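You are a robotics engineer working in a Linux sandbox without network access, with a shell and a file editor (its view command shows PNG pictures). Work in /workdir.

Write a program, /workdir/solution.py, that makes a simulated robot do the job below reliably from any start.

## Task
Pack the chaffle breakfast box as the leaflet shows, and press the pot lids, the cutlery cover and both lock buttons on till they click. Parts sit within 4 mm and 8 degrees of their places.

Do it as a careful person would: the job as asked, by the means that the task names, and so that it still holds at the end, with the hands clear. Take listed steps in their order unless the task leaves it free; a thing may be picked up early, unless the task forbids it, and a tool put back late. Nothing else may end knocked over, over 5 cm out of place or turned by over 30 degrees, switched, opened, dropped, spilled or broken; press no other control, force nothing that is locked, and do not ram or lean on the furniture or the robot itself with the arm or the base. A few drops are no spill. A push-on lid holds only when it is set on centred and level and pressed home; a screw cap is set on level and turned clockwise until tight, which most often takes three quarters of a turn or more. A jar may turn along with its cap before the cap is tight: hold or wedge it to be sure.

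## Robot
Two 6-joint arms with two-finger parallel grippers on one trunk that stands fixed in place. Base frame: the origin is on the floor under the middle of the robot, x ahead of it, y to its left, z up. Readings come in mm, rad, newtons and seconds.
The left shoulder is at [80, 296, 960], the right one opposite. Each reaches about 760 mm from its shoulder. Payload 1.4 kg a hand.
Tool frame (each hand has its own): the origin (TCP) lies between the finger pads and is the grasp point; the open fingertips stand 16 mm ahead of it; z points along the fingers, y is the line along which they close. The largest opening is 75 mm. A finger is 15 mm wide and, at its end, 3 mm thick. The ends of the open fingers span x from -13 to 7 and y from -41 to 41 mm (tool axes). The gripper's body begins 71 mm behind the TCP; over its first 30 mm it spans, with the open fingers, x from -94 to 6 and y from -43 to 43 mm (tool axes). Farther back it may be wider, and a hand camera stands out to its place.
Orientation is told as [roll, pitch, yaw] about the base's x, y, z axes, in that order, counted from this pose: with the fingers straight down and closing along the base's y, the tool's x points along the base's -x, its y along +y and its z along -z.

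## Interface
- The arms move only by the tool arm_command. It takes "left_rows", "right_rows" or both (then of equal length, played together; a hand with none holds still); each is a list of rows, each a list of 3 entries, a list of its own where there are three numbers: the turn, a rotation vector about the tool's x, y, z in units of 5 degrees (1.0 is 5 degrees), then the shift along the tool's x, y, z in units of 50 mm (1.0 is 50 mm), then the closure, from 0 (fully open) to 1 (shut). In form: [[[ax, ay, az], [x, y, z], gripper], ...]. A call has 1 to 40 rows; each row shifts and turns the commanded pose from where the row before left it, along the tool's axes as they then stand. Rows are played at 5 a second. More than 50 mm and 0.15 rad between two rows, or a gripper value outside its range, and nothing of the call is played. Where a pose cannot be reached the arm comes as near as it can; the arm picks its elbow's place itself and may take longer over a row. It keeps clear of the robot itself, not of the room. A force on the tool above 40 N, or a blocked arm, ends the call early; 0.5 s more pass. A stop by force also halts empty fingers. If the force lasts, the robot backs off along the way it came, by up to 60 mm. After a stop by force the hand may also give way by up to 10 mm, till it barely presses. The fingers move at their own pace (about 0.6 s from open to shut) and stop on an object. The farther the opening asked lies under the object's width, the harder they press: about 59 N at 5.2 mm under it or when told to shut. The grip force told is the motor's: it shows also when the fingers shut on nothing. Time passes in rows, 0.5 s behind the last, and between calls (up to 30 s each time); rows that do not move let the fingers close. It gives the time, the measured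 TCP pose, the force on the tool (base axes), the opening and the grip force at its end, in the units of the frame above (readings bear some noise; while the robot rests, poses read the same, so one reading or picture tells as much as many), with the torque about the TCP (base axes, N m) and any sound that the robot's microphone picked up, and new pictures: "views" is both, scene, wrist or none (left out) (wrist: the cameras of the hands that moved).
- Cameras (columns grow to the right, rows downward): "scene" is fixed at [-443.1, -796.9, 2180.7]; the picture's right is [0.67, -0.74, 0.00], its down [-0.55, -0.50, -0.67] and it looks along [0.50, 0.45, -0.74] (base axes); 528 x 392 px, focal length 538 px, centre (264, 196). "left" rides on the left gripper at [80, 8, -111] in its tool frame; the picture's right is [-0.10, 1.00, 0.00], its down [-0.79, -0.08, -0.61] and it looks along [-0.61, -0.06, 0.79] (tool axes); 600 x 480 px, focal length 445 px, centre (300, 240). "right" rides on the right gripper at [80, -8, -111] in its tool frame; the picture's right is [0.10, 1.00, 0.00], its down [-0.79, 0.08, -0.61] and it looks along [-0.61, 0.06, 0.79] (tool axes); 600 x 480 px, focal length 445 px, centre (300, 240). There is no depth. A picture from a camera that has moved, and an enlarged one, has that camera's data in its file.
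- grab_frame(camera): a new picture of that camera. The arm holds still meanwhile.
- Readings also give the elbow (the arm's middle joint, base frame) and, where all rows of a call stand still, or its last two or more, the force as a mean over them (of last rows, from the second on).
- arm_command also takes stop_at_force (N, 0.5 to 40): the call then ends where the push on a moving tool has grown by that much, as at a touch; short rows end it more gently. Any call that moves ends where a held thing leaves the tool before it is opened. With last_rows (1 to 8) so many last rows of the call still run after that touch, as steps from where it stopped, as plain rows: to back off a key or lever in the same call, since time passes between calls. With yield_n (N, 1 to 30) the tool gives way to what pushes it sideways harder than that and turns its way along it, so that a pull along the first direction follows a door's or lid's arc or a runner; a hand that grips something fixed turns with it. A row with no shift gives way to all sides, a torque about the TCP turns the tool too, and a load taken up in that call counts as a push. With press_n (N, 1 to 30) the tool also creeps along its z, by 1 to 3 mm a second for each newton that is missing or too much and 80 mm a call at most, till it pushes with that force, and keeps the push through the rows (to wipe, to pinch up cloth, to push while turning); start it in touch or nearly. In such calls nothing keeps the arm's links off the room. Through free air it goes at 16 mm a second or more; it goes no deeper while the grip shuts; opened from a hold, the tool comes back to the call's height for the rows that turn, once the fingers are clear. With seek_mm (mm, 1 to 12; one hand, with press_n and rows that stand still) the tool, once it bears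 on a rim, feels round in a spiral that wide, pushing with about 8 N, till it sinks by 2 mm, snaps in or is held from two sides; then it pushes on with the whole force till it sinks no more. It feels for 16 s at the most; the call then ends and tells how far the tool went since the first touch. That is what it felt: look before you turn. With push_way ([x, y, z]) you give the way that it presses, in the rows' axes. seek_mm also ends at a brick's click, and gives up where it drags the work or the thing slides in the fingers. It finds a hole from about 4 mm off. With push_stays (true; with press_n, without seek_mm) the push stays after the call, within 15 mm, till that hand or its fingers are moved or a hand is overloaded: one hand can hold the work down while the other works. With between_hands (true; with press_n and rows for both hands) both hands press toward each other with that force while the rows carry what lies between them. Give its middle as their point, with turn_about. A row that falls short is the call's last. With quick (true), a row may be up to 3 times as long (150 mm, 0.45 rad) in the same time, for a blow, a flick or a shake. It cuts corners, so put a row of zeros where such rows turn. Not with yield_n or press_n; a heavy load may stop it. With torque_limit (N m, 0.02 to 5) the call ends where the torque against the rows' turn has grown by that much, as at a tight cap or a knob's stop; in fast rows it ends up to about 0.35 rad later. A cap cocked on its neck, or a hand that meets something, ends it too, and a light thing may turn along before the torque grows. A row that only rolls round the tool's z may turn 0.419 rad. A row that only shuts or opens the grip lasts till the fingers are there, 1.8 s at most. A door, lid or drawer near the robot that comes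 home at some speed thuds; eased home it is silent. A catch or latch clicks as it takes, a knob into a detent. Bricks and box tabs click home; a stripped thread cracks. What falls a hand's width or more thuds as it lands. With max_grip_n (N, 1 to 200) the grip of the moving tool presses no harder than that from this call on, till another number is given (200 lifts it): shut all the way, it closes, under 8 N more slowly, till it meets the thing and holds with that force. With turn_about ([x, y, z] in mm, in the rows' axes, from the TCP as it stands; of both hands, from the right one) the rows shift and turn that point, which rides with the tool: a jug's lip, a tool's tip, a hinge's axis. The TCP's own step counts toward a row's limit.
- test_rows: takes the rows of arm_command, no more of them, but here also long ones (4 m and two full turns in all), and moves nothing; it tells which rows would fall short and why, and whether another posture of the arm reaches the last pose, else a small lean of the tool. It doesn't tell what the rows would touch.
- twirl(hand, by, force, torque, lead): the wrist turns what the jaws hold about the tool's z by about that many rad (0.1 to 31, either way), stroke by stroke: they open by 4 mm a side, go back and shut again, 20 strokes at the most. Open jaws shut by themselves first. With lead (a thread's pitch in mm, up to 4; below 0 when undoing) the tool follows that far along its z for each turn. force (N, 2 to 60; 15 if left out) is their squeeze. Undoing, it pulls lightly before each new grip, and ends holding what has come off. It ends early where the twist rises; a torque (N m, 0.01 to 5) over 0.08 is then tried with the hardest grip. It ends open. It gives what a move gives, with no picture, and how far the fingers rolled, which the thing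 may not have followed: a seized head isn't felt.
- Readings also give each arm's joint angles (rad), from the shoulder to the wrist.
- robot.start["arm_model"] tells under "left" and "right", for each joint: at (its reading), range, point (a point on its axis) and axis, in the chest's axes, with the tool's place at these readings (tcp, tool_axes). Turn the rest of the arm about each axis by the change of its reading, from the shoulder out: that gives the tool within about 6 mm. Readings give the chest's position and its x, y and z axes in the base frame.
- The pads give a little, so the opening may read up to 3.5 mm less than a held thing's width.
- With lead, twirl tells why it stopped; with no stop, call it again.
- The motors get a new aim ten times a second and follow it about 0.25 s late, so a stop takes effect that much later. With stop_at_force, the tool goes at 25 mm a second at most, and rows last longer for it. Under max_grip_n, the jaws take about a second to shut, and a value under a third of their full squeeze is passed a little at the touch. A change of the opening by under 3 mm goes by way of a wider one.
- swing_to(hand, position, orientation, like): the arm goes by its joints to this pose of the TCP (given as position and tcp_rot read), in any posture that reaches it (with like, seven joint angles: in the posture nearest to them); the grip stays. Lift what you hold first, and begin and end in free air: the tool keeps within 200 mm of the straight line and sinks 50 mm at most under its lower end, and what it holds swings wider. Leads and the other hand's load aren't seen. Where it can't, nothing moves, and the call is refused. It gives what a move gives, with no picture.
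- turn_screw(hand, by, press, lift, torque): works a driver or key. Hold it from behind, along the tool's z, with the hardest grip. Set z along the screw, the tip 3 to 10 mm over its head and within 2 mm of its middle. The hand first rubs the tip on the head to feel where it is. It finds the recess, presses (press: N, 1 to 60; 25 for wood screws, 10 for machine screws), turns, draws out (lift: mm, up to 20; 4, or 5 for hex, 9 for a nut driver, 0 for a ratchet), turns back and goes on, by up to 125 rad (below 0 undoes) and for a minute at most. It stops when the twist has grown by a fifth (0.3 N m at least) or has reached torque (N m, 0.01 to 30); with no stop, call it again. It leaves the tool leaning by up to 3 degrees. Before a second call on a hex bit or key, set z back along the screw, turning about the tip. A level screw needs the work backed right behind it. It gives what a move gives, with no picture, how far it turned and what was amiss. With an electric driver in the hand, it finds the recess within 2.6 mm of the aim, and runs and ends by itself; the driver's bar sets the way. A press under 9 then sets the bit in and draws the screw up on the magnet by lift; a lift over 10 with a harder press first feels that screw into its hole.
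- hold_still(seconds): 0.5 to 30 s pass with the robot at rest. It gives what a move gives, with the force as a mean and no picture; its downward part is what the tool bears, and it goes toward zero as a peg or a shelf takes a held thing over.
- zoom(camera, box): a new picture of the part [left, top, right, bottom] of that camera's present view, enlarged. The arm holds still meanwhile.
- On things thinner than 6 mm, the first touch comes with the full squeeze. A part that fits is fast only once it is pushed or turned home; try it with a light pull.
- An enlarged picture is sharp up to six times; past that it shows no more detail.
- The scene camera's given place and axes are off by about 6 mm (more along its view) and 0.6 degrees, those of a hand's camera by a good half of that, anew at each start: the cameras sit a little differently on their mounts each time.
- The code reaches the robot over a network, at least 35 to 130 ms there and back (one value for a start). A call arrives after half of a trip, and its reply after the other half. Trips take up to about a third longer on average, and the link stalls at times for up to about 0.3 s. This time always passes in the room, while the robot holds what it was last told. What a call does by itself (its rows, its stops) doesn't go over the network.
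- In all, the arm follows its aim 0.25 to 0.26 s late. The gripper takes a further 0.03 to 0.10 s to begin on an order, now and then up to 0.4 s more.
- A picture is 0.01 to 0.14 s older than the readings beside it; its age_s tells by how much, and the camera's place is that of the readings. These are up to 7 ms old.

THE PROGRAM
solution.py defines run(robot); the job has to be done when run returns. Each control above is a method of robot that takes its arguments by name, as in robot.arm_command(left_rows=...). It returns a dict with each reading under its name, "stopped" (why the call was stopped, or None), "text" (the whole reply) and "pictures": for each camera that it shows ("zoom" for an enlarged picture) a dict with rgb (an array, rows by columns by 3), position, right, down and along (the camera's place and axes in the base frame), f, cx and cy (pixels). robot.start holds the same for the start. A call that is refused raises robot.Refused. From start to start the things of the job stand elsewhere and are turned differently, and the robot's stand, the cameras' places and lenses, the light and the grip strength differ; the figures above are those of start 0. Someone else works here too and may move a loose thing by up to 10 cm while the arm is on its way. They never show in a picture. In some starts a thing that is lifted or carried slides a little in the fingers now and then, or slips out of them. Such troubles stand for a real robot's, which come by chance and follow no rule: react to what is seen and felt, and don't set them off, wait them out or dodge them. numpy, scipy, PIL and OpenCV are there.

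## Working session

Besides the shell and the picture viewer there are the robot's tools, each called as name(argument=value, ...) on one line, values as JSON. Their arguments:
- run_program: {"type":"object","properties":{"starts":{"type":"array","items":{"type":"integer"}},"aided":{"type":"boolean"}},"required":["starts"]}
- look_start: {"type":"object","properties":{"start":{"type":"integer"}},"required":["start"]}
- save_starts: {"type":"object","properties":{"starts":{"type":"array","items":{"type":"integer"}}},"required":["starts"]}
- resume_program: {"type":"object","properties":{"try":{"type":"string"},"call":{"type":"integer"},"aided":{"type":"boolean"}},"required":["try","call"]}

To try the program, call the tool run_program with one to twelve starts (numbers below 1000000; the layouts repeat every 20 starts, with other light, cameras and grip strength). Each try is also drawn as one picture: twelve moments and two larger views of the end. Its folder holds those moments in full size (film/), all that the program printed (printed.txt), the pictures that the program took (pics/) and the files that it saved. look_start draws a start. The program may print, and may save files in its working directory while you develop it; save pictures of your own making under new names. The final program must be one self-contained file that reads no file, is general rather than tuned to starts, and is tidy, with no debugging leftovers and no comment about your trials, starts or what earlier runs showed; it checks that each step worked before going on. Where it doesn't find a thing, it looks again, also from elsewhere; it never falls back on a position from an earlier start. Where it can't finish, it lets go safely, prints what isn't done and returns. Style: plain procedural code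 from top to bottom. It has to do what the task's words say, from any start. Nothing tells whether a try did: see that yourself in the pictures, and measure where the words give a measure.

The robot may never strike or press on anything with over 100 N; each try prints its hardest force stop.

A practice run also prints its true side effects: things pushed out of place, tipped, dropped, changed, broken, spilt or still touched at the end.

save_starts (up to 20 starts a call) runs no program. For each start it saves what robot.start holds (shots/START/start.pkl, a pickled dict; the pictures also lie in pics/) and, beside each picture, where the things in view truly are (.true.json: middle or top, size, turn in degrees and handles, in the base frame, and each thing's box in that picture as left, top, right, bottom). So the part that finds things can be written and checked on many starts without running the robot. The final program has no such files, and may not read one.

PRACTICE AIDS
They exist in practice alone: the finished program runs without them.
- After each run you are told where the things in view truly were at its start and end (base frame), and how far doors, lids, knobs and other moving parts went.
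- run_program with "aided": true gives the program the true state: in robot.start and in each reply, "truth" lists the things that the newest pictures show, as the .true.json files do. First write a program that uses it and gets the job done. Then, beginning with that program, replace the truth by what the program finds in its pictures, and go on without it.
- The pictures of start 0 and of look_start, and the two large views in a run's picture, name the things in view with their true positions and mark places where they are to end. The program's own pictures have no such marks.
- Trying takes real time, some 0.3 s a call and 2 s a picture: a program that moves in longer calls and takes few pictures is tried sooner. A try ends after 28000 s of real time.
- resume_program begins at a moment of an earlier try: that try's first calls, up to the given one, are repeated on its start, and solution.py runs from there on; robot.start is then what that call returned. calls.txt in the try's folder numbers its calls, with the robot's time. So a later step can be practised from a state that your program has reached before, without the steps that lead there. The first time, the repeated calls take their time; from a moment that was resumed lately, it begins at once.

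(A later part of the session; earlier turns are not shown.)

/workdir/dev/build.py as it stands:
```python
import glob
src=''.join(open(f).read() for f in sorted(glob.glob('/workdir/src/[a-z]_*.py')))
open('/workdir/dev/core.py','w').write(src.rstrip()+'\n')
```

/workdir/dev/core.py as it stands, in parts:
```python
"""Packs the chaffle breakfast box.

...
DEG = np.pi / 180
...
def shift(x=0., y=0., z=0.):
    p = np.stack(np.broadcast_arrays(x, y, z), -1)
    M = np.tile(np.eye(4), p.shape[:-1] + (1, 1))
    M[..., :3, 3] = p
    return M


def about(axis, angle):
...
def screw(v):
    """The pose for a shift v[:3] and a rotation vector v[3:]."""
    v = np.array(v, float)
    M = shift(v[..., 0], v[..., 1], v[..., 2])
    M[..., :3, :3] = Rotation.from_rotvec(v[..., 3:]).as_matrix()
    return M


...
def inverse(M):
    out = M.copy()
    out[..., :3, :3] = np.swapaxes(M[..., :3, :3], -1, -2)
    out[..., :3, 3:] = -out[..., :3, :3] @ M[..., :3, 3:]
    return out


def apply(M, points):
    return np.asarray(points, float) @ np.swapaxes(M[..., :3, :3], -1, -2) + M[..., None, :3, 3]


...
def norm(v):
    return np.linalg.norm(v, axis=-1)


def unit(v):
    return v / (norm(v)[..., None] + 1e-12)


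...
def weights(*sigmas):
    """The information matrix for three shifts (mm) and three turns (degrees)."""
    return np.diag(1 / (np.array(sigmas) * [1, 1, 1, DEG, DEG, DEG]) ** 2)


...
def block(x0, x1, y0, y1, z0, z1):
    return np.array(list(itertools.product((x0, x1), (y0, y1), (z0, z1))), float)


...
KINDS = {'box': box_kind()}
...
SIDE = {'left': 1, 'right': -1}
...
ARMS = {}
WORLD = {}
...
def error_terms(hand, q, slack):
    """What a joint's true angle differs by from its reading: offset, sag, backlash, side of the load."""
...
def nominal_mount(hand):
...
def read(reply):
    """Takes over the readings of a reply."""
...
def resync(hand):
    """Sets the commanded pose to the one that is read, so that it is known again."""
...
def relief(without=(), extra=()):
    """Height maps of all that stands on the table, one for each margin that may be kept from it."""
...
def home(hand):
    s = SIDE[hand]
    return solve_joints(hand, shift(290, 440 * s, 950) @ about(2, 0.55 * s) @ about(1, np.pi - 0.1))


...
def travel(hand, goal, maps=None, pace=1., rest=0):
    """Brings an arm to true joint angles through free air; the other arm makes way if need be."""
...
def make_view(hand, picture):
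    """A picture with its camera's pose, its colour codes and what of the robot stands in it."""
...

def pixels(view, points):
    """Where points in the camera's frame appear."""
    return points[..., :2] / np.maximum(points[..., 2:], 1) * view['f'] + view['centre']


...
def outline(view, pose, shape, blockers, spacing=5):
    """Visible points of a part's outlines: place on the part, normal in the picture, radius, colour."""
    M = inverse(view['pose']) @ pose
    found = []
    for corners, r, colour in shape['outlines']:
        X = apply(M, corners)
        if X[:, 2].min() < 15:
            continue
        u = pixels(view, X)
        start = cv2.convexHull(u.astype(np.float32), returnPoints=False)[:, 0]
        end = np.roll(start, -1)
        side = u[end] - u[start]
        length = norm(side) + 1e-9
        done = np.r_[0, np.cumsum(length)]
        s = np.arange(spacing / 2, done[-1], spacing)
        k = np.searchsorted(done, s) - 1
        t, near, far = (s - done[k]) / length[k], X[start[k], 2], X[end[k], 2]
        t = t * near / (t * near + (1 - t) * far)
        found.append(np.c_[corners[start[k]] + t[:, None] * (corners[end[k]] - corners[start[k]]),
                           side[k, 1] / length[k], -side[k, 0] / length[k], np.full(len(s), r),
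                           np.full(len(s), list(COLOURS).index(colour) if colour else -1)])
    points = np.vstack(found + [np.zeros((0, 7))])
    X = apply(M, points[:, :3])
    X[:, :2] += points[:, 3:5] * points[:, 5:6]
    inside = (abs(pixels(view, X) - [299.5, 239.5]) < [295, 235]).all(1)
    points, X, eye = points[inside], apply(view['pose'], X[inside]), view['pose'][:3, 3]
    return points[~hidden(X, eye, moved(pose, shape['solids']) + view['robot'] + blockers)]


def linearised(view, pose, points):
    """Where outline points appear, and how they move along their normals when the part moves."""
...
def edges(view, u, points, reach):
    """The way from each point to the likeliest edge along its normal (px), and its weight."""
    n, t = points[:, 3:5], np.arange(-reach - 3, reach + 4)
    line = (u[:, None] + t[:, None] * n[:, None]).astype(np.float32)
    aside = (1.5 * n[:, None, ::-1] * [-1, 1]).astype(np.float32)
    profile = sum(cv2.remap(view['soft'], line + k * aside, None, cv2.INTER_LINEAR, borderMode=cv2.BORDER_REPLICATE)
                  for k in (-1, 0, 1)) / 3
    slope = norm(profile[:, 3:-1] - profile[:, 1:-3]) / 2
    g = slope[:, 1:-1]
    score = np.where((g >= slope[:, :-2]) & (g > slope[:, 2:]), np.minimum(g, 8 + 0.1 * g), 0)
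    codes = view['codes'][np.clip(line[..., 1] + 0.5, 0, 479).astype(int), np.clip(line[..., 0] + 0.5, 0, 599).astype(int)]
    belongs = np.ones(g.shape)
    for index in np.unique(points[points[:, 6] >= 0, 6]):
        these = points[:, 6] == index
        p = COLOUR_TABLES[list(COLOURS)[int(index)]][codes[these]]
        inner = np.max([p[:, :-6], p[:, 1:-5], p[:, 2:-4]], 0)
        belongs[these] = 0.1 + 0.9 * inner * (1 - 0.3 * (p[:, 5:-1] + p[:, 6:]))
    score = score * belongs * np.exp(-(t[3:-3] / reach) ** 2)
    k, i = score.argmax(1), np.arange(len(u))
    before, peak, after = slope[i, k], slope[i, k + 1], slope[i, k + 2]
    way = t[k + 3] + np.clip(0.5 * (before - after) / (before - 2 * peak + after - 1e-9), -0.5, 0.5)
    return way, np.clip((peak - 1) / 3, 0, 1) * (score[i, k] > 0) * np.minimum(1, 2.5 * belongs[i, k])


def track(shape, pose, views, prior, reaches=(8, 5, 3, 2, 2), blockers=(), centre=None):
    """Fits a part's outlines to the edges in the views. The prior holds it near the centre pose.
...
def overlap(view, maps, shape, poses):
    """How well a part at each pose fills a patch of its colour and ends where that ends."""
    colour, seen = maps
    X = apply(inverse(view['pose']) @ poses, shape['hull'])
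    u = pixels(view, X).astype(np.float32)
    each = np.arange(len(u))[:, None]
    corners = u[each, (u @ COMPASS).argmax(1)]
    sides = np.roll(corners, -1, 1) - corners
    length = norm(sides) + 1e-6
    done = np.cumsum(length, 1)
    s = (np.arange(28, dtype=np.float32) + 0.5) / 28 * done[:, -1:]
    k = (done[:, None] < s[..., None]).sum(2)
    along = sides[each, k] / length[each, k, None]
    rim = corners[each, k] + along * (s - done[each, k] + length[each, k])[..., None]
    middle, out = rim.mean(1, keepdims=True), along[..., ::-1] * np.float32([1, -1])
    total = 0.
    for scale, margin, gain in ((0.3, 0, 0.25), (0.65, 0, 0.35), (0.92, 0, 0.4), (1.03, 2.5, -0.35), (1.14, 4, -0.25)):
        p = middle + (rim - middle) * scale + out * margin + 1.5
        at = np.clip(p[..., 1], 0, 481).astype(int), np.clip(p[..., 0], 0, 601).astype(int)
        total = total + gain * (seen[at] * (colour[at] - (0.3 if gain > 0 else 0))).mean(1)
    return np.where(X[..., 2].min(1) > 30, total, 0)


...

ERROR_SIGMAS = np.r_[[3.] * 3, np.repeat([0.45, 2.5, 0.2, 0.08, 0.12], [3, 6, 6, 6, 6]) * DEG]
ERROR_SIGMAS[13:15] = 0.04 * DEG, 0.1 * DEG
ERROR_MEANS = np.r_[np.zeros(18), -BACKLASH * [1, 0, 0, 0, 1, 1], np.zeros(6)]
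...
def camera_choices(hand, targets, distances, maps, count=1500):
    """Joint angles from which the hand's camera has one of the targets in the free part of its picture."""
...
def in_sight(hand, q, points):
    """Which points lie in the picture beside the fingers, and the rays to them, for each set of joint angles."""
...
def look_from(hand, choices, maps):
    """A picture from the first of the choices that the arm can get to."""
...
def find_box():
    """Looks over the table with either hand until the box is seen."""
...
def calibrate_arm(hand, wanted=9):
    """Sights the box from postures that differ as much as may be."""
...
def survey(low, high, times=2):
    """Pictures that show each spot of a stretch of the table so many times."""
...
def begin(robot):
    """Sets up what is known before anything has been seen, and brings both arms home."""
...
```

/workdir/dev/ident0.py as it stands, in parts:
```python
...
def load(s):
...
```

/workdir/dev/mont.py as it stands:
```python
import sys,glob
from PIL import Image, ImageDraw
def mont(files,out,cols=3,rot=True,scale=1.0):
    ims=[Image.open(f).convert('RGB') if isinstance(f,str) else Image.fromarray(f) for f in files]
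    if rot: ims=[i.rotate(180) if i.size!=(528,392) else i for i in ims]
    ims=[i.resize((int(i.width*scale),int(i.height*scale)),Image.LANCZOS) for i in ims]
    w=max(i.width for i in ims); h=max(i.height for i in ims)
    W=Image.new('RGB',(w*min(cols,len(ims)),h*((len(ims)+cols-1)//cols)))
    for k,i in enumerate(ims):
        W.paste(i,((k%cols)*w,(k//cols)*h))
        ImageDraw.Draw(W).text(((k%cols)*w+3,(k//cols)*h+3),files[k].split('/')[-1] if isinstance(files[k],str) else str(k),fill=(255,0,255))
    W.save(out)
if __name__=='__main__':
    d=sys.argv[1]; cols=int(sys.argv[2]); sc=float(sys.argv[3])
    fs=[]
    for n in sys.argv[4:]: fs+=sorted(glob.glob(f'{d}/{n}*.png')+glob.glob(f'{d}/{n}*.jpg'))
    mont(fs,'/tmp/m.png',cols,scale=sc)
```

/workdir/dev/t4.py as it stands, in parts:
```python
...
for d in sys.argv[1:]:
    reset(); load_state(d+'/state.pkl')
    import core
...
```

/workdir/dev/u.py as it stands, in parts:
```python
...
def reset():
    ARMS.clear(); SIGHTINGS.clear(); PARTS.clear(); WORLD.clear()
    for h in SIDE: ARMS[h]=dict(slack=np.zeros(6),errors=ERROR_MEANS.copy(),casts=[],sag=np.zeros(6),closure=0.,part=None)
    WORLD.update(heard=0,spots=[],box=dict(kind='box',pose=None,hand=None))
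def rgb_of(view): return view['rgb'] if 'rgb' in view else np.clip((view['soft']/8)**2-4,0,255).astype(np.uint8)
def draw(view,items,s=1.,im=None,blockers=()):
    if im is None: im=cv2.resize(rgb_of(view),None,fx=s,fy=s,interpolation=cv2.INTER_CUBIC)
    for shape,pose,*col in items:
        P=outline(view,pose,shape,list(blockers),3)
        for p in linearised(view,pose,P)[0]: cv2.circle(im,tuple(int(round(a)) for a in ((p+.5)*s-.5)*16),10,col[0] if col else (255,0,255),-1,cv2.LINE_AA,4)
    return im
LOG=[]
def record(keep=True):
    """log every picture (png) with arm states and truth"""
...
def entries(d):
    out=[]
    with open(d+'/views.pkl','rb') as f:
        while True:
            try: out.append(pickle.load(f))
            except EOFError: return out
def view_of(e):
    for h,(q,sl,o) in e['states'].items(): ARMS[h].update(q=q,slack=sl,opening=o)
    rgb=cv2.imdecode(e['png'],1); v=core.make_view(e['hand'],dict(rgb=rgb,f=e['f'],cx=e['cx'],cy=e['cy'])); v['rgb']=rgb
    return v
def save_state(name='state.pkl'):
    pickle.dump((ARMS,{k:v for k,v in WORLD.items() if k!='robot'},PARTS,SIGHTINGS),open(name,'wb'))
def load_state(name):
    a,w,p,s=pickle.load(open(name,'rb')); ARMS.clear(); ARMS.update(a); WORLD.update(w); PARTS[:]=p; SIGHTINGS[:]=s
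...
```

View /workdir/runs/009_start3/film.png

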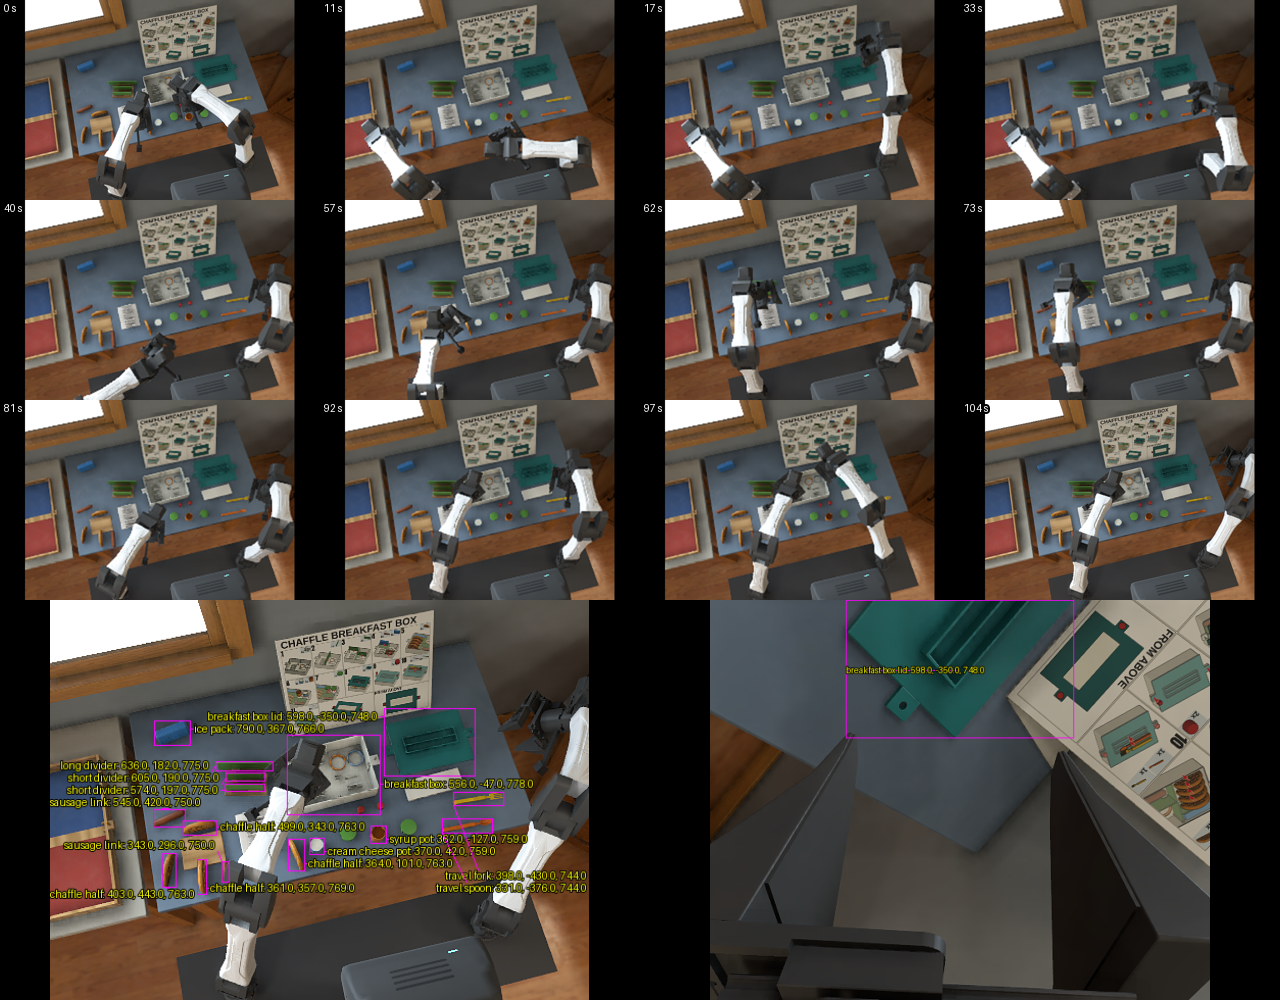

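```bash
cd /workdir/dev; cat > t5.py <<'E'
from u import *
import sys
from scipy.optimize import least_squares
# pixel-domain bundle adjustment per arm with optional extra parameters
def run(d,extra):
    reset(); load_state(d+'/state.pkl'); E=entries(d); B0=WORLD['box']['pose']
    tb=[t for e in E if e['truth'] for t in e['truth'] if t['name']=='breakfast box'][0]
    for hand in SIDE:
        obs=[]
        for e in E:
            if e['hand']!=hand: continue
            v=view_of(e)
            pose,info,sup,n=track(KINDS['box'],B0,[v],weights(10,10,10,2,2,2),(8,6,4,3,2,2))
            if sup<0.55 or n<150: continue
            P=outline(v,pose,KINDS['box'],[],4); u,J=linearised(v,pose,P); way,w=edges(v,u,P,2)
            ok=(w>0.5)&(abs(way)<1.2); P=P[ok]; m=u[ok]+P[:,3:5]*way[ok,None]
            obs.append((v,P,m,v['states'][hand]))
        e0=ARMS[hand]['errors'].copy(); sig=ERROR_SIGMAS.copy(); sig[2]=7
        XS=np.array([0.02,0.05,3,3, 2,2,2,2,2,0.005,0.005,1,0.01])*extra+1e-7
        def res(p,split=False):
            err=p[:30]; x=p[30:43]; B=B0@screw(p[43:49]); out=[]
            for k,(v,P,m,(q,sl,_)) in enumerate(obs):
                qq=q+error_terms(hand,q,sl)@err[6:]+p[49+6*k:55+6*k]
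                s=SIDE[hand]
                steps=[about(0,x[9])@about(1,x[10])@about(2,-s*qq[0]),shift(20+x[4])@about(1,qq[1]),shift(z=264+x[5])@about(1,qq[2]-np.pi/2),shift(245+x[6],x[7],60)@about(1,qq[3]-np.pi/2),shift(z=-74+x[8])@about(0,s*(qq[4]-np.pi/2)),about(2,s*qq[5]),shift(-44,0,-166.3)@about(1,np.pi)]
                M=shift(60,300*s,960)
                for S in steps: M=M@S
                C=M@nominal_mount(hand)@screw(err[:6])
                X=apply(inverse(C)@B,P[:,:3]*(1+x[12])); w=X[:,:2]/X[:,2:]; n=P[:,3:5]
                f=v['f']*(1+x[0]); r2=(w*w).sum(1)
                sw=P[:,5]*f*np.sqrt((1+r2)*(1+(w*n).sum(1)**2))/norm(X)
                u=w*f*(1+x[1]*r2[:,None])+v['centre']+x[2:4]
                out.append(((u-m)*n).sum(1)+sw)
            if split: return out
            return np.concatenate([np.concatenate(out)/1.0,(err-ERROR_MEANS)/sig,x/XS,p[45:48]/[0.5,0.001,0.001]*1e-2+0*p[45:48],p[49:]/(0.03*DEG)])
        p0=np.r_[e0,np.zeros(19+6*len(obs))]
        sc=np.r_[sig,XS,1,1,1,.01,.01,.01,np.full(6*len(obs),0.001)]
        r=least_squares(res,p0,x_scale=sc,max_nfev=6); p=r.x; B=B0@screw(p[43:49])
        J1=np.array([60,300*SIDE[hand]]); mid=np.array(tb['middle'][:2])
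        print(d[-7:],hand,len(obs),'rms %.3f'%np.sqrt((np.concatenate(res(p,True))**2).mean()),'cost %.0f'%(2*r.cost),'dist err %.1f'%(norm(B[:2,3]-J1)-norm(mid-J1)),'z %.1f'%B[2,3],'tilt',np.degrees(B[2,:2]),'jit',np.degrees(p[49:].reshape(-1,6).std(0)))
        print('    mount',p[:3],np.degrees(p[3:6]),'off',np.degrees(p[6:12]),'x',np.array2string(p[30:43],precision=3))
for d in sys.argv[2:]: run(d,np.array([int(c) for c in sys.argv[1]]))
E
timeout 500 python3 t5.py 0000000000000 ../runs/009_start3 ../runs/009_start17;echo; timeout 500 python3 t5.py 1111000000001 ../runs/009_start3 ../runs/009_start17
```

```text
Traceback (most recent call last):
  File "/workdir/dev/t5.py", line 42, in <module>
    for d in sys.argv[2:]: run(d,np.array([int(c) for c in sys.argv[1]]))
                           ~~~^^^^^^^^^^^^^^^^^^^^^^^^^^^^^^^^^^^^^^^^^^^
  File "/workdir/dev/t5.py", line 39, in run
    J1=np.array([60,300*SIDE[hand]]); mid=np.array(tb['middle'][:2])
                                                   ~~^^^^^^^^^^
KeyError: 'middle'
Traceback (most recent call last):
  File "/workdir/dev/t5.py", line 42, in <module>
    for d in sys.argv[2:]: run(d,np.array([int(c) for c in sys.argv[1]]))
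                           ~~~^^^^^^^^^^^^^^^^^^^^^^^^^^^^^^^^^^^^^^^^^^^
  File "/workdir/dev/t5.py", line 39, in run
    J1=np.array([60,300*SIDE[hand]]); mid=np.array(tb['middle'][:2])
                                                   ~~^^^^^^^^^^
KeyError: 'middle'
```

```bash
cd /workdir/dev; python3 -c "
from u import *
E=entries('../runs/009_start3'); print(E[3]['truth'])"; cat lay.py
```

```text
[{'name': 'breakfast box', 'centre': [556.0, -47.0, 778.0], 'size': [268.0, 166.0, 77.0], 'yaw': -89.0, 'tilt': 0, 'foot_top_z': [740.0, 817.0]}, {'name': 'long divider', 'centre': [636.0, 182.0, 775.0], 'size': [157.0, 3.0, 54.0], 'yaw': -103.0, 'tilt': 0, 'foot_top_z': [748.0, 802.0]}, {'name': 'short divider', 'centre': [605.0, 190.0, 775.0], 'size': [103.0, 3.0, 54.0], 'yaw': -103.0, 'tilt': 0, 'foot_top_z': [748.0, 802.0]}, {'name': 'short divider', 'centre': [574.0, 197.0, 775.0], 'size': [103.0, 3.0, 54.0], 'yaw': -103.0, 'tilt': 0, 'foot_top_z': [748.0, 802.0]}, {'name': 'ice pack', 'centre': [790.0, 367.0, 766.0], 'size': [92.0, 24.0, 53.0], 'yaw': 100.0, 'tilt': 0, 'foot_top_z': [740.0, 793.0]}, {'name': 'chaffle half', 'centre': [499.0, 343.0, 763.0], 'size': [93.0, 13.0, 46.0], 'yaw': 91.0, 'tilt': 0, 'foot_top_z': [740.0, 787.0]}, {'name': 'chaffle half', 'centre': [364.0, 101.0, 763.0], 'size': [93.0, 13.0, 46.0], 'yaw': 10.0, 'tilt': 0, 'foot_top_z': [740.0, 787.0]}, {'name': 'chaffle half', 'centre': [403.0, 443.0, 763.0], 'size': [93.0, 13.0, 46.0], 'yaw': -21.0, 'tilt': 0, 'foot_top_z': [740.0, 787.0]}, {'name': 'chaffle half', 'centre': [361.0, 357.0, 769.0], 'size': [93.0, 13.0, 46.0], 'yaw': 173.0, 'tilt': 7, 'foot_top_z': [740.0, 798.0]}, {'name': 'sausage link', 'centre': [343.0, 296.0, 750.0], 'size': [92.0, 20.0, 19.0], 'yaw': -7.0, 'tilt': 0,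 'foot_top_z': [740.0, 759.0]}, {'name': 'sausage link', 'centre': [545.0, 420.0, 750.0], 'size': [92.0, 20.0, 19.0], 'yaw': 101.0, 'tilt': 0, 'foot_top_z': [740.0, 759.0]}, {'name': 'syrup pot', 'centre': [362.0, -127.0, 759.0], 'size': [38.0, 38.0, 38.0], 'yaw': 49.0, 'tilt': 0, 'foot_top_z': [740.0, 778.0]}, {'name': 'cream cheese pot', 'centre': [370.0, 42.0, 759.0], 'size': [38.0, 38.0, 38.0], 'yaw': 81.0, 'tilt': 0, 'foot_top_z': [740.0, 778.0]}, {'name': 'breakfast box lid', 'centre': [598.0, -350.0, 748.0], 'size': [268.0, 166.0, 17.0], 'yaw': -90.0, 'tilt': 0, 'foot_top_z': [740.0, 757.0]}, {'name': 'travel fork', 'centre': [398.0, -430.0, 744.0], 'size': [142.0, 18.0, 9.0], 'yaw': -94.0, 'tilt': 0, 'foot_top_z': [740.0, 749.0]}, {'name': 'pot lid', 'centre': [388.0, -51.0, 745.0], 'size': [45.0, 45.0, 11.0], 'yaw': -171.0, 'tilt': 0, 'foot_top_z': [740.0, 751.0]}]
import json,glob,numpy as np
AB={'breakfast box':'BOX','long divider':'LD','short divider':'SD','ice pack':'ICE','chaffle half':'CH','sausage link':'SA','syrup pot':'SP','cream cheese pot':'CP','breakfast box lid':'LID','travel fork':'F','travel spoon':'S','pot lid':'PL','cutlery cover':'CC','lock button':'LB'}
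def layout(s):
    out=[]
    for f in glob.glob(f'/workdir/shots/{s}/pics/*.true.json'):
        d=json.load(open(f)); d=d if isinstance(d,list) else d.get('things',d)
        for t in d:
            if not any(o['name']==t['name'] and o['centre']==t['centre'] for o in out): out.append(t)
    return sorted(out,key=lambda t:(list(AB).index(t['name']) if t['name'] in AB else 99,t['centre'][0]))
if __name__=='__main__':
  for s in range(20):
    print(s,' '.join(f"{AB.get(t['name'],t['name'])}({t['centre'][0]:.0f},{t['centre'][1]:.0f},{t['centre'][2]-740:.0f}"+(f",{t['yaw']:.0f}" if AB.get(t['name']) not in('SP','CP','PL','LB') else '')+(f",t{t['tilt']:.0f}" if t.get('tilt',0)>1 else '')+")" for t in layout(s)))
```

```bash
cd /workdir/dev; sed -i "s/tb\['middle'\]/tb['centre']/" t5.py
(timeout 500 python3 t5.py 0000000000000 ../runs/009_start3 ../runs/009_start17 > /tmp/a.txt &
 timeout 500 python3 t5.py 1111000000001 ../runs/009_start3 ../runs/009_start17 > /tmp/b.txt; wait); cat /tmp/a.txt; echo; cat /tmp/b.txt
```

```text
_start3 left 13 rms 0.481 cost 1586 dist err -0.4 z 737.6 tilt [ 0.16 -0.56] jit [0.06 0.01 0.01 0.02 0.03 0.03]
    mount [ 2.8   2.61 -2.53] [-0.41 -0.07 -0.09] off [ 1.44  0.3  -1.11 -0.52  2.25 -3.36] x [ 0. -0. -0. -0.  0.  0.  0. -0. -0. -0.  0.  0. -0.]
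_start3 right 11 rms 0.504 cost 1454 dist err -13.1 z 740.6 tilt [-0.01 -0.47] jit [0.03 0.02 0.01 0.02 0.03 0.03]
    mount [1.17 3.93 6.14] [-0.32 -0.02 -0.05] off [-0.52  0.33 -1.01  4.05  1.02  0.91] x [-0. -0.  0. -0.  0.  0.  0.  0. -0. -0. -0. -0. -0.]
start17 left 10 rms 0.545 cost 1479 dist err -5.6 z 726.4 tilt [-0.26  1.49] jit [0.05 0.02 0.01 0.02 0.03 0.03]
    mount [-2.21  1.58  0.67] [-0.09  0.03  0.02] off [-0.44  1.27  0.75  1.05 -0.56  3.54] x [ 0.  0.  0. -0.  0.  0.  0.  0.  0. -0. -0. -0. -0.]
start17 right 15 rms 0.500 cost 2140 dist err -2.0 z 736.3 tilt [0.05 0.62] jit [0.05 0.02 0.02 0.02 0.03 0.01]
    mount [-4.1  -1.6  -8.71] [-0.16 -0.04  0.17] off [-0.    0.32 -0.57  0.4  -0.61 -1.64] x [-0. -0. -0. -0.  0.  0.  0. -0. -0. -0. -0. -0. -0.]

_start3 left 13 rms 0.478 cost 1565 dist err -1.7 z 737.9 tilt [ 0.15 -0.6 ] jit [0.05 0.01 0.01 0.02 0.03 0.03]
    mount [ 2.64  2.51 -1.41] [-0.4  -0.06 -0.07] off [ 1.52  0.08 -0.49 -0.66  2.24 -3.33] x [ 0.001 -0.006  0.127 -0.122  0.    -0.     0.    -0.    -0.    -0.     0.    -0.    -0.004]
_start3 right 11 rms 0.503 cost 1437 dist err -14.5 z 740.8 tilt [ 0.01 -0.51] jit [0.02 0.01 0.01 0.01 0.03 0.03]
    mount [1.22 4.07 6.97] [-0.29  0.02 -0.03] off [-0.64  0.2  -0.67  3.94  1.01  0.86] x [ 0.002 -0.001  0.356 -0.016  0.    -0.     0.     0.     0.    -0.    -0.    -0.    -0.006]
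start17 left 10 rms 0.542 cost 1458 dist err -7.2 z 726.1 tilt [-0.16  1.57] jit [0.04 0.01 0.01 0.02 0.03 0.03]
    mount [-2.04  2.12 -1.01] [0.28 0.11 0.07] off [-1.16  1.29  0.78  1.11 -0.55  3.54] x [ 0.006  0.013  0.684 -2.33  -0.     0.     0.    -0.     0.    -0.    -0.     0.    -0.004]
start17 right 15 rms 0.493 cost 2069 dist err -3.9 z 736.6 tilt [0.07 0.75] jit [0.04 0.02 0.01 0.01 0.03 0.01]
    mount [-4.09 -1.79 -7.24] [-0.18 -0.02  0.19] off [ 0.    0.16 -0.38  0.45 -0.62 -1.58] x [ 0.002 -0.001  0.155  0.293  0.     0.    -0.    -0.    -0.    -0.    -0.     0.    -0.008]
```

```bash
cd /workdir/dev; 
(timeout 500 python3 t5.py 0000333330001 ../runs/009_start3 ../runs/009_start17 > /tmp/a.txt &
 timeout 500 python3 t5.py 0000000000001 ../runs/009_start9 > /tmp/b.txt; wait); cat /tmp/a.txt; echo; cat /tmp/b.txt; python3 - <<'E'
import pickle
s=pickle.load(open('/workdir/shots/3/start.pkl','rb'))
for k,v in s.items():
    if k not in('pictures','text'): print(k,v)
E
```

```text
_start3 left 13 rms 0.477 cost 1551 dist err 2.7 z 732.9 tilt [ 0.16 -0.56] jit [0.05 0.01 0.01 0.02 0.03 0.03]
    mount [ 2.49  1.97 -2.14] [-0.45 -0.07 -0.07] off [ 1.84 -0.58 -0.03 -0.93  2.26 -3.33] x [ 0.    -0.    -0.    -0.     1.342  2.306  0.622 -0.653 -5.619 -0.    -0.     0.     0.003]
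_start3 right 11 rms 0.503 cost 1439 dist err -13.5 z 740.9 tilt [ 0.01 -0.48] jit [0.02 0.01 0.01 0.01 0.03 0.03]
    mount [1.14 3.75 7.72] [-0.33 -0.01 -0.05] off [-0.62  0.11 -0.59  3.98  1.02  0.85] x [ 0.    -0.     0.    -0.     1.57  -0.377 -0.633  0.761  0.554 -0.    -0.    -0.    -0.004]
start17 left 10 rms 0.543 cost 1465 dist err -2.0 z 726.7 tilt [-0.15  1.6 ] jit [0.04 0.01 0.01 0.01 0.03 0.02]
    mount [-2.26  0.23  2.07] [-0.07  0.04  0.03] off [-0.29  1.76  0.47  1.42 -0.54  3.52] x [ 0.     0.     0.    -0.     0.462  1.89   1.924  0.147  3.132 -0.    -0.    -0.     0.003]
start17 right 15 rms 0.494 cost 2069 dist err -3.9 z 737.7 tilt [0.06 0.74] jit [0.04 0.02 0.01 0.01 0.02 0.01]
    mount [-4.13 -1.88 -6.57] [-0.16 -0.03  0.18] off [ 0.    0.08 -0.38  0.51 -0.6  -1.56] x [ 0.    -0.     0.    -0.     1.976 -0.276 -1.506 -0.386  0.841 -0.    -0.    -0.    -0.008]

_start9 left 9 rms 0.478 cost 914 dist err -4.3 z 737.9 tilt [ 0.29 -0.84] jit [0.03 0.02 0.02 0.01 0.02 0.01]
    mount [0.13 1.02 2.09] [-0.44 -0.07  0.01] off [-0.    0.49  0.03  0.66 -0.11 -1.66] x [ 0.    -0.    -0.    -0.     0.     0.    -0.     0.    -0.    -0.    -0.     0.    -0.001]
_start9 right 18 rms 0.502 cost 2118 dist err -8.1 z 736.1 tilt [ 0.17 -0.8 ] jit [0.05 0.02 0.02 0.02 0.03 0.02]
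    mount [-2.33  1.81  0.27] [-0.11 -0.1  -0.05] off [-0.    0.39 -0.2   1.08  0.81 -2.73] x [ 0.     0.    -0.     0.     0.    -0.     0.    -0.    -0.     0.    -0.     0.    -0.003]
stopped None
t 0.0
left_position [299.8, 148.4, 967.8]
left_tcp_rot [0.003, -0.003, -0.002]
left_wrist_force [-0.8, 0.5, -0.3]
left_ft_torque [0.02, -0.01, -0.03]
left_opening 75.1
left_grasp_force 0.0
left_joint angles [0.492, 0.188, 0.0, 1.667, 1.285, 1.576, 0.49]
left_elbow [120.3, 266.3, 1217.5]
right_position [321.8, -92.3, 966.8]
right_tcp_rot [0.003, -0.007, 0.002]
right_wrist_force [0.7, 0.1, 0.0]
right_ft_torque [0.02, -0.02, 0.03]
right_opening 74.9
right_grasp_force 0.1
right_joint angles [0.597, 0.372, 0.0, 1.433, 1.33, 1.573, 0.595]
right_elbow [159.4, -232.7, 1204.0]
chest position [-0.1, -0.1, 959.9]
chest axes [[1.0, -0.0004, 0.0], [0.0004, 1.0, 0.0], [0.0, 0.0, 1.0]]
arm_model {'left': {'at': [0.49306, 0.18867, 0.0, 1.66679, 1.28543, 1.57568, 0.49114], 'range': [[-2.58309, 3.01942], [-1.53589, 2.05949], [0.0, 0.0], [0.03491, 3.05433], [-1.53589, 1.53589], [0.03491, 3.10669], [-2.05949, 2.05949]], 'point': [[60.0, 300.0, -40.9], [77.6, 290.5, 0.0], [77.6, 290.5, 0.0], [121.2, 267.1, 259.3], [343.2, 147.8, 248.1], [378.0, 129.1, 174.1], [343.4, 147.9, 138.8]], 'axis': [[0.0, 0.0, -1.0], [0.4733, 0.8809, 0.0], [0.0, 0.0, 0.0], [0.4733, 0.8809, 0.0], [0.4733, 0.8809, 0.0], [0.8809, -0.4733, 0.0007], [-0.0029, -0.0039, 1.0]], 'slides': [False, False, False, False, False, False, False], 'tcp': [299.7, 148.5, 7.7], 'tool_axes': [[-1.0, 0.0019, -0.0029], [0.0019, 1.0, 0.0039], [0.0029, 0.0039, -1.0]]}, 'right': {'at': [0.59708, 0.37245, 0.0, 1.43292, 1.32942, 1.57219, 0.59551], 'range': [[-2.58309, 3.01942], [-1.53589, 2.05949], [0.0, 0.0], [0.03491, 3.05433], [-1.53589, 1.53589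], [0.03491, 3.10669], [-2.05949, 2.05949]], 'point': [[60.0, -300.0, -40.9], [76.5, -288.7, 0.0], [76.5, -288.7, 0.0], [156.0, -234.7, 245.9], [364.6, -92.9, 247.3], [397.7, -70.4, 173.6], [365.2, -92.6, 138.0]], 'axis': [[0.0, 0.0, 1.0], [-0.5622, 0.827, 0.0], [0.0, 0.0, 0.0], [-0.5622, 0.827, 0.0], [-0.5622, 0.827, 0.0], [-0.827, -0.5622, -0.0068], [0.0064, 0.0027, -1.0]], 'slides': [False, False, False, False, False, False, False], 'tcp': [322.1, -92.3, 6.7], 'tool_axes': [[-1.0, -0.0016, -0.0064], [-0.0016, 1.0, 0.0027], [0.0064, 0.0027, -1.0]]}}
```

```bash
cd /workdir/dev; python3 -c "
from u import *
reset(); load_state('../runs/009_start3/state.pkl')
E=entries('../runs/009_start3'); ims=[]
for e in E:
    if e['tag']=='survey': ims.append(rgb_of(view_of(e)))
mont(ims,'/tmp/m.png',4,scale=0.7)
ims=[]
for e in [E[7],E[13]]:
    v=view_of(e); pose,info,sup,n=track(KINDS['box'],WORLD['box']['pose'],[v],weights(10,10,10,2,2,2),(8,6,4,3,2,2))
    im=draw(v,[(KINDS['box'],pose)],3.); u=pixels(v,apply(inverse(v['pose'])@pose,KINDS['box']['hull']))*3
    a=np.maximum(u.min(0)-40,0).astype(int); b=(u.max(0)+40).astype(int); ims.append(im[a[1]:b[1],a[0]:b[0]])
mont(ims,'/tmp/m2.png',2)
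"
```

```text
(no output)
```

View /tmp/m.png

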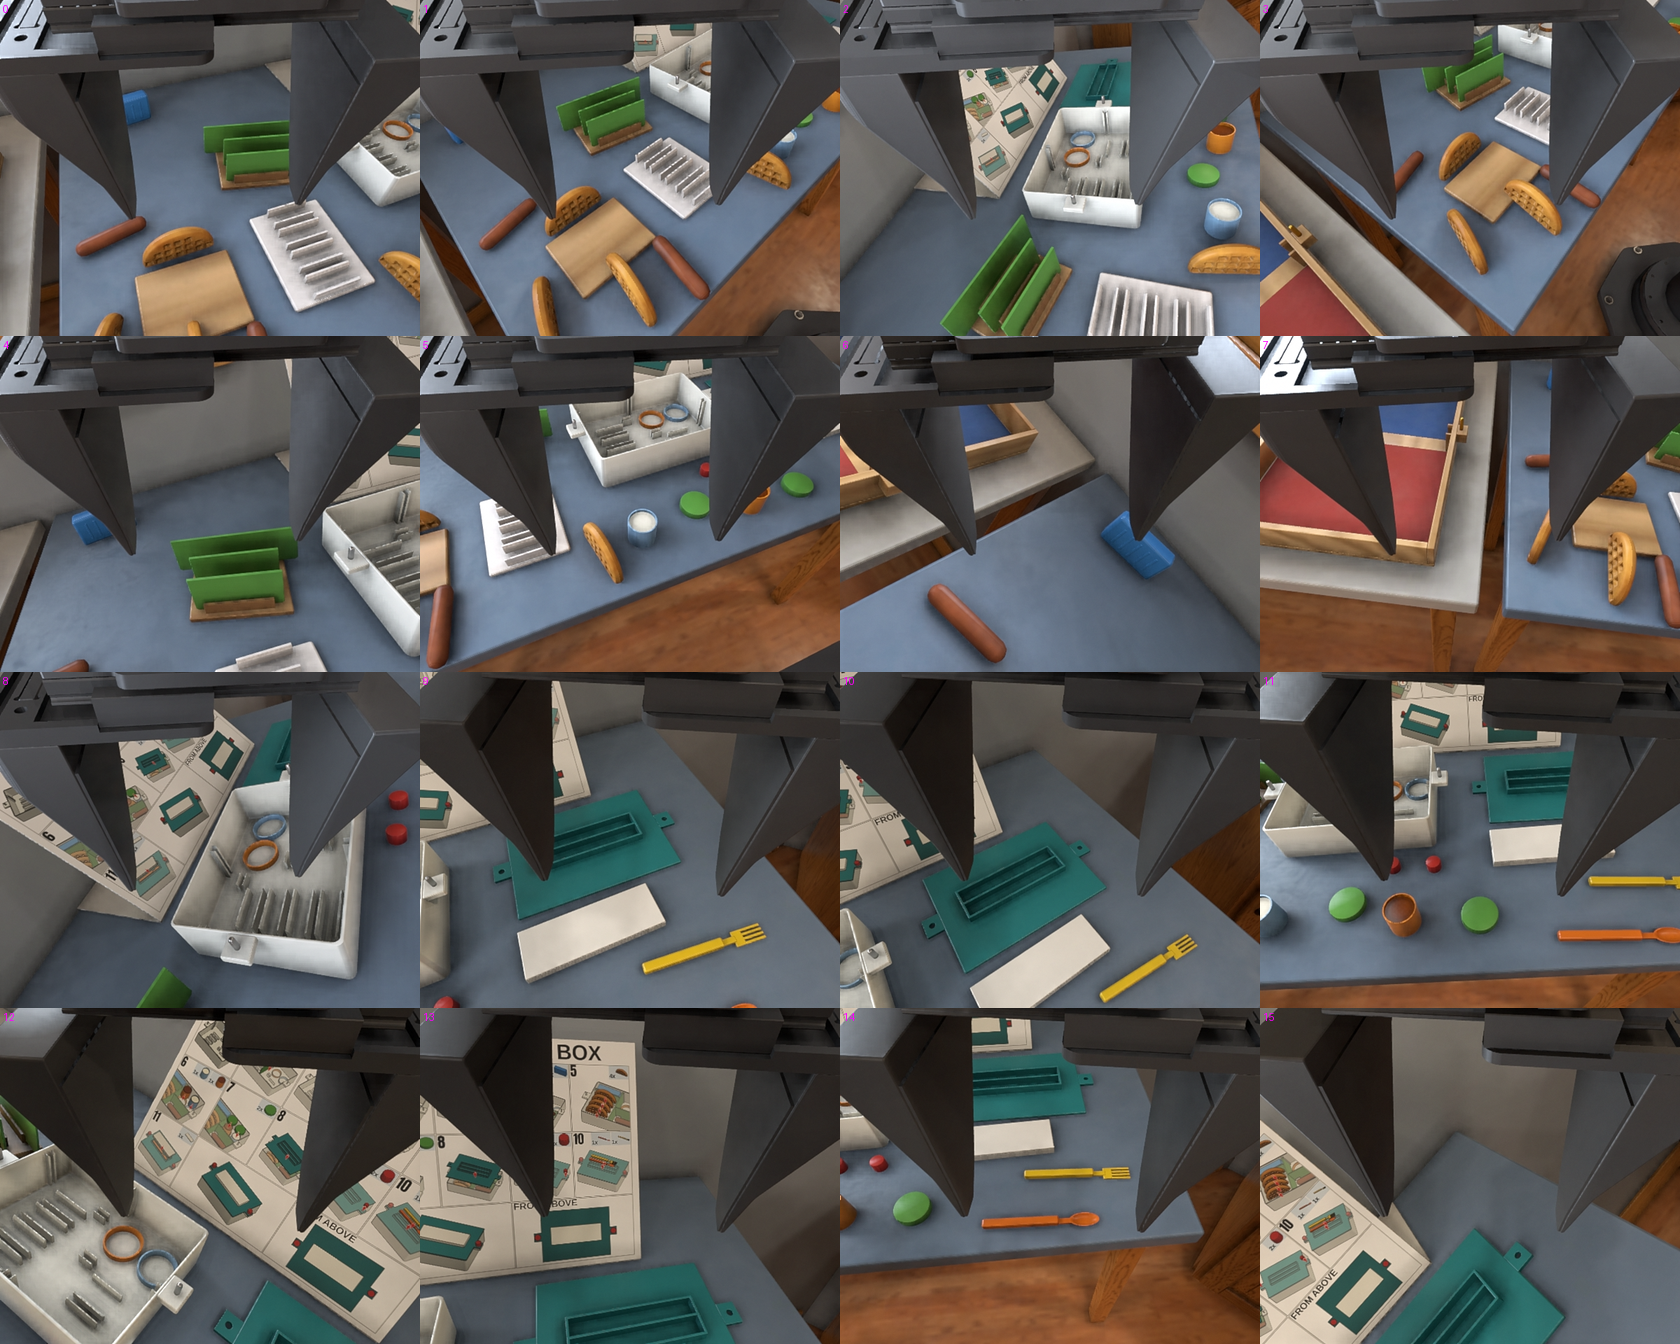

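View /tmp/m2.png

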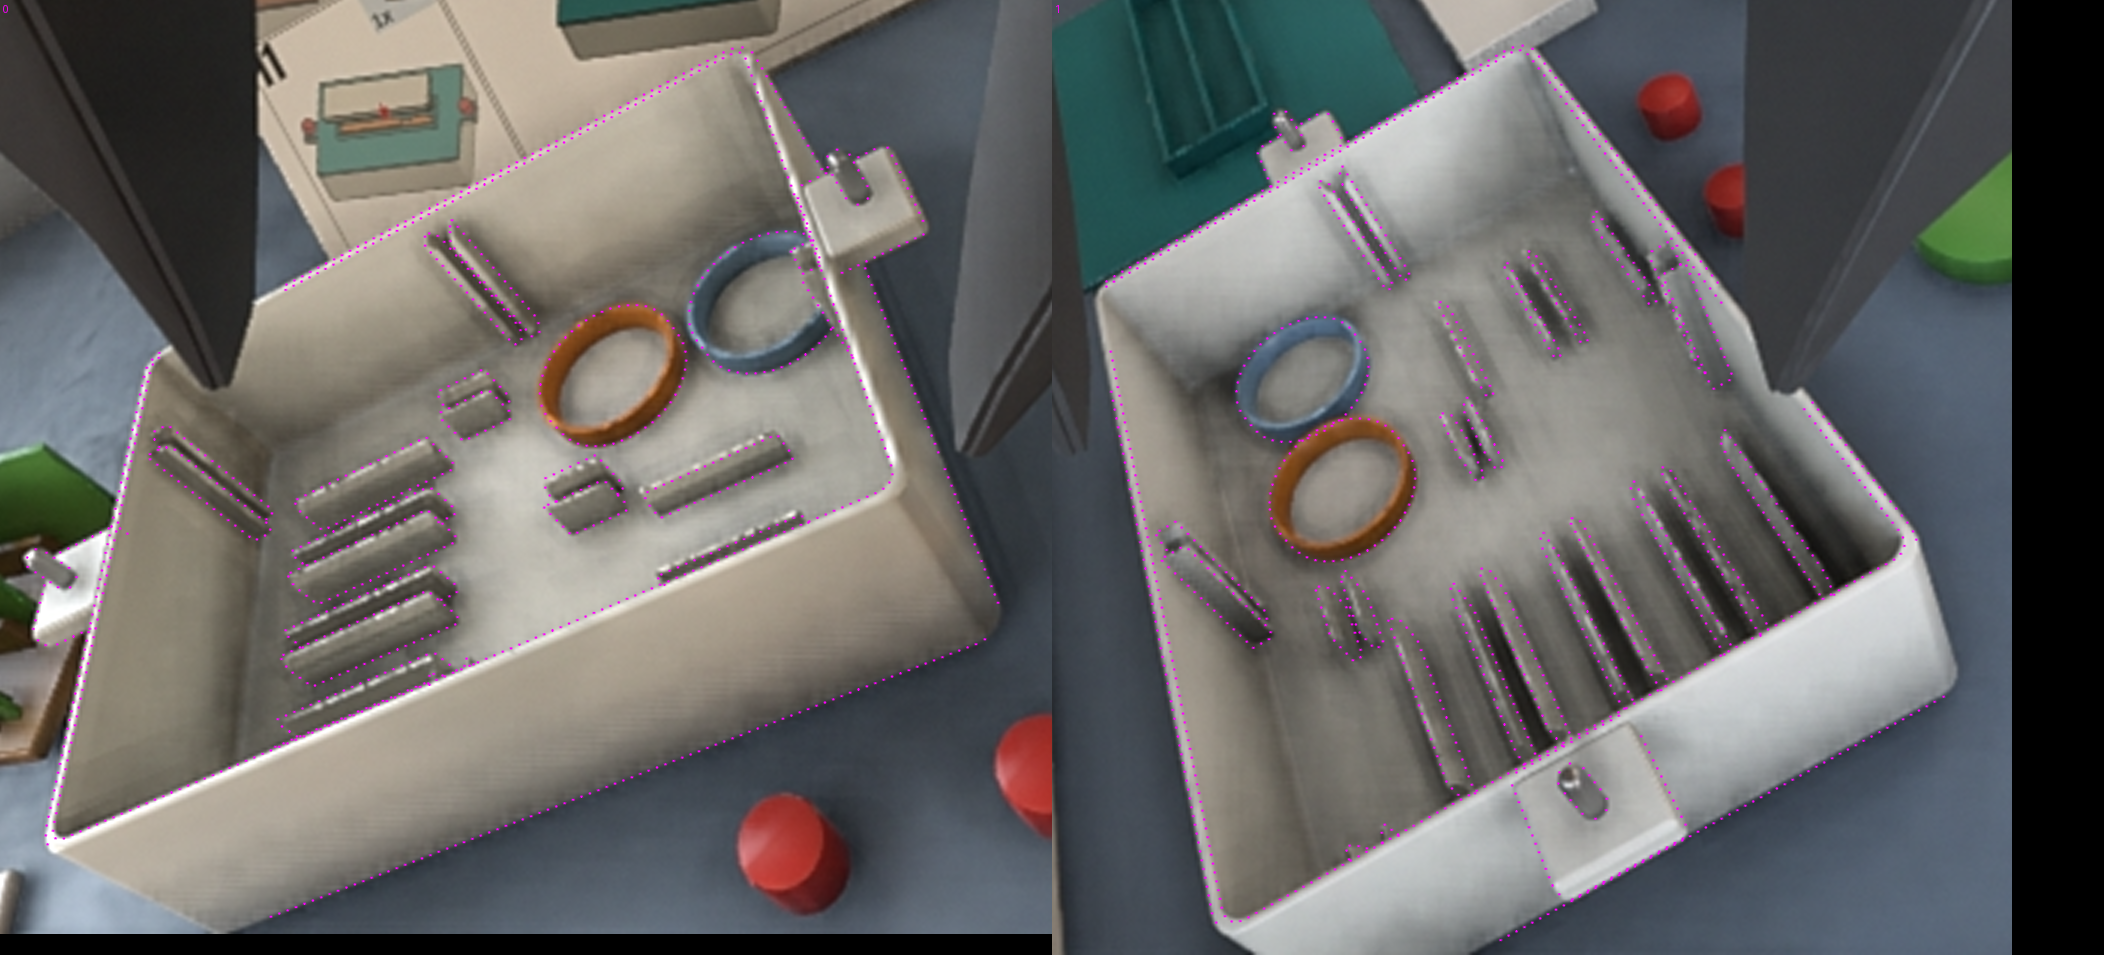

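```bash
cd /workdir; python3 - <<'E'
import re
p='src/e_vision.py'; s=open(p).read()
s=s.replace("""    inside = (abs(pixels(view, X) - [299.5, 239.5]) < [295, 235]).all(1)""","""    half = np.array(view['codes'].shape[::-1]) / 2
    inside = (abs(pixels(view, X) - half) < half - 5).all(1)""")
s=s.replace("""    codes = view['codes'][np.clip(line[..., 1] + 0.5, 0, 479).astype(int), np.clip(line[..., 0] + 0.5, 0, 599).astype(int)]
""","""    codes = lookup(view['codes'], line)
""")
s=s.replace("""        p = middle + (rim - middle) * scale + out * margin + 1.5
        at = np.clip(p[..., 1], 0, 481).astype(int), np.clip(p[..., 0], 0, 601).astype(int)
        total = total + gain * (seen[at] * (colour[at] - (0.3 if gain > 0 else 0))).mean(1)
""","""        p = middle + (rim - middle) * scale + out * margin + 1
        total = total + gain * (lookup(seen, p) * (lookup(colour, p) - (0.3 if gain > 0 else 0))).mean(1)
""")
s=s.replace("""def pixels(view, points):""","""def lookup(image, u):
    \"\"\"The values of the pixels nearest to places in an image.\"\"\"
    rows, columns = image.shape[:2]
    return image[np.clip(u[..., 1] + 0.5, 0, rows - 1).astype(int), np.clip(u[..., 0] + 0.5, 0, columns - 1).astype(int)]


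def pixels(view, points):""")
s=s.replace("np.r_[[3.] * 3, np.repeat","np.r_[3, 3, 5.5, np.repeat")
open(p,'w').write(s)
E
python3 dev/build.py; tail -3 runs/009_start3/calls.txt
cat > solution.py <<'E'
import sys; sys.path.insert(0,'/workdir/dev')
from u import *
import core
def closeups(robot):
    load_state('/workdir/runs/009_start3/state.pkl'); WORLD['robot']=robot; core.read(robot.start)
    T={}
    for e in entries('/workdir/runs/009_start3'):
        for t in e['truth']: T[t['name']]=t
    print(T)
    for h in SIDE: resync(h)
    maps=relief()
    for name,t in T.items():
        c=np.array(t['centre'])+[-4.5,-10,0]; h='left' if c[1]>-100 else 'right'; done=[]
        r=max(t['size'])/2+12
        for k in range(4):
            q=camera_choices(h,c,(230+r,300+r) if c[0]<600 else (300,480),maps,4000)
            P=c+block(-r,r,-r,r,-5,5)*0.75
            seen,rays=in_sight(h,q,P); ok=seen.mean(1)>=min(1,np.sort(seen.mean(1))[-30]); q=q[ok]; d=unit(rays[ok].mean(1))
            sc=d[:,2] if k==0 else -d[:,2] if k==1 else -norm(d[:,None]-np.array(done)).min(1)
            WORLD['tag']='close '+name
            v=look_from(h,q[np.argsort(sc)],maps); done.append(unit(c-v['pose'][:3,3]))
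            X=apply(inverse(v['pose']),[c])[0]; u=pixels(v,X); w=max(50,r*v['f']/X[2]*1.1)
            box=[max(0,u[0]-w),max(0,u[1]-w*.8),min(600,u[0]+w),min(480,u[1]+w*.8)]
            WORLD['tag']='zoom '+name
            core.make_view(h,core.read(robot.zoom(camera=h,box=[int(b) for b in box]))['pictures']['zoom'])
def run(robot):
    record(); t0=time.time()
    if robot.start['t']>1: return closeups(robot)
    begin(robot); WORLD['tag']='find'
    find_box(); WORLD['tag']='cal'
    for h in ('right','left'):
        calibrate_arm(h); travel(h,home(h))
    y=WORLD['box']['pose'][1,3]; WORLD['tag']='survey'
    V=survey((260,y-520),(830,y+600)); print(len(LOG),WORLD['box']['pose'][:3,3],'real',time.time()-t0)
    save_state()
E
```

```text
72 101.8 s grab_frame
73 103.9 s arm_command
74 104.0 s grab_frame
```

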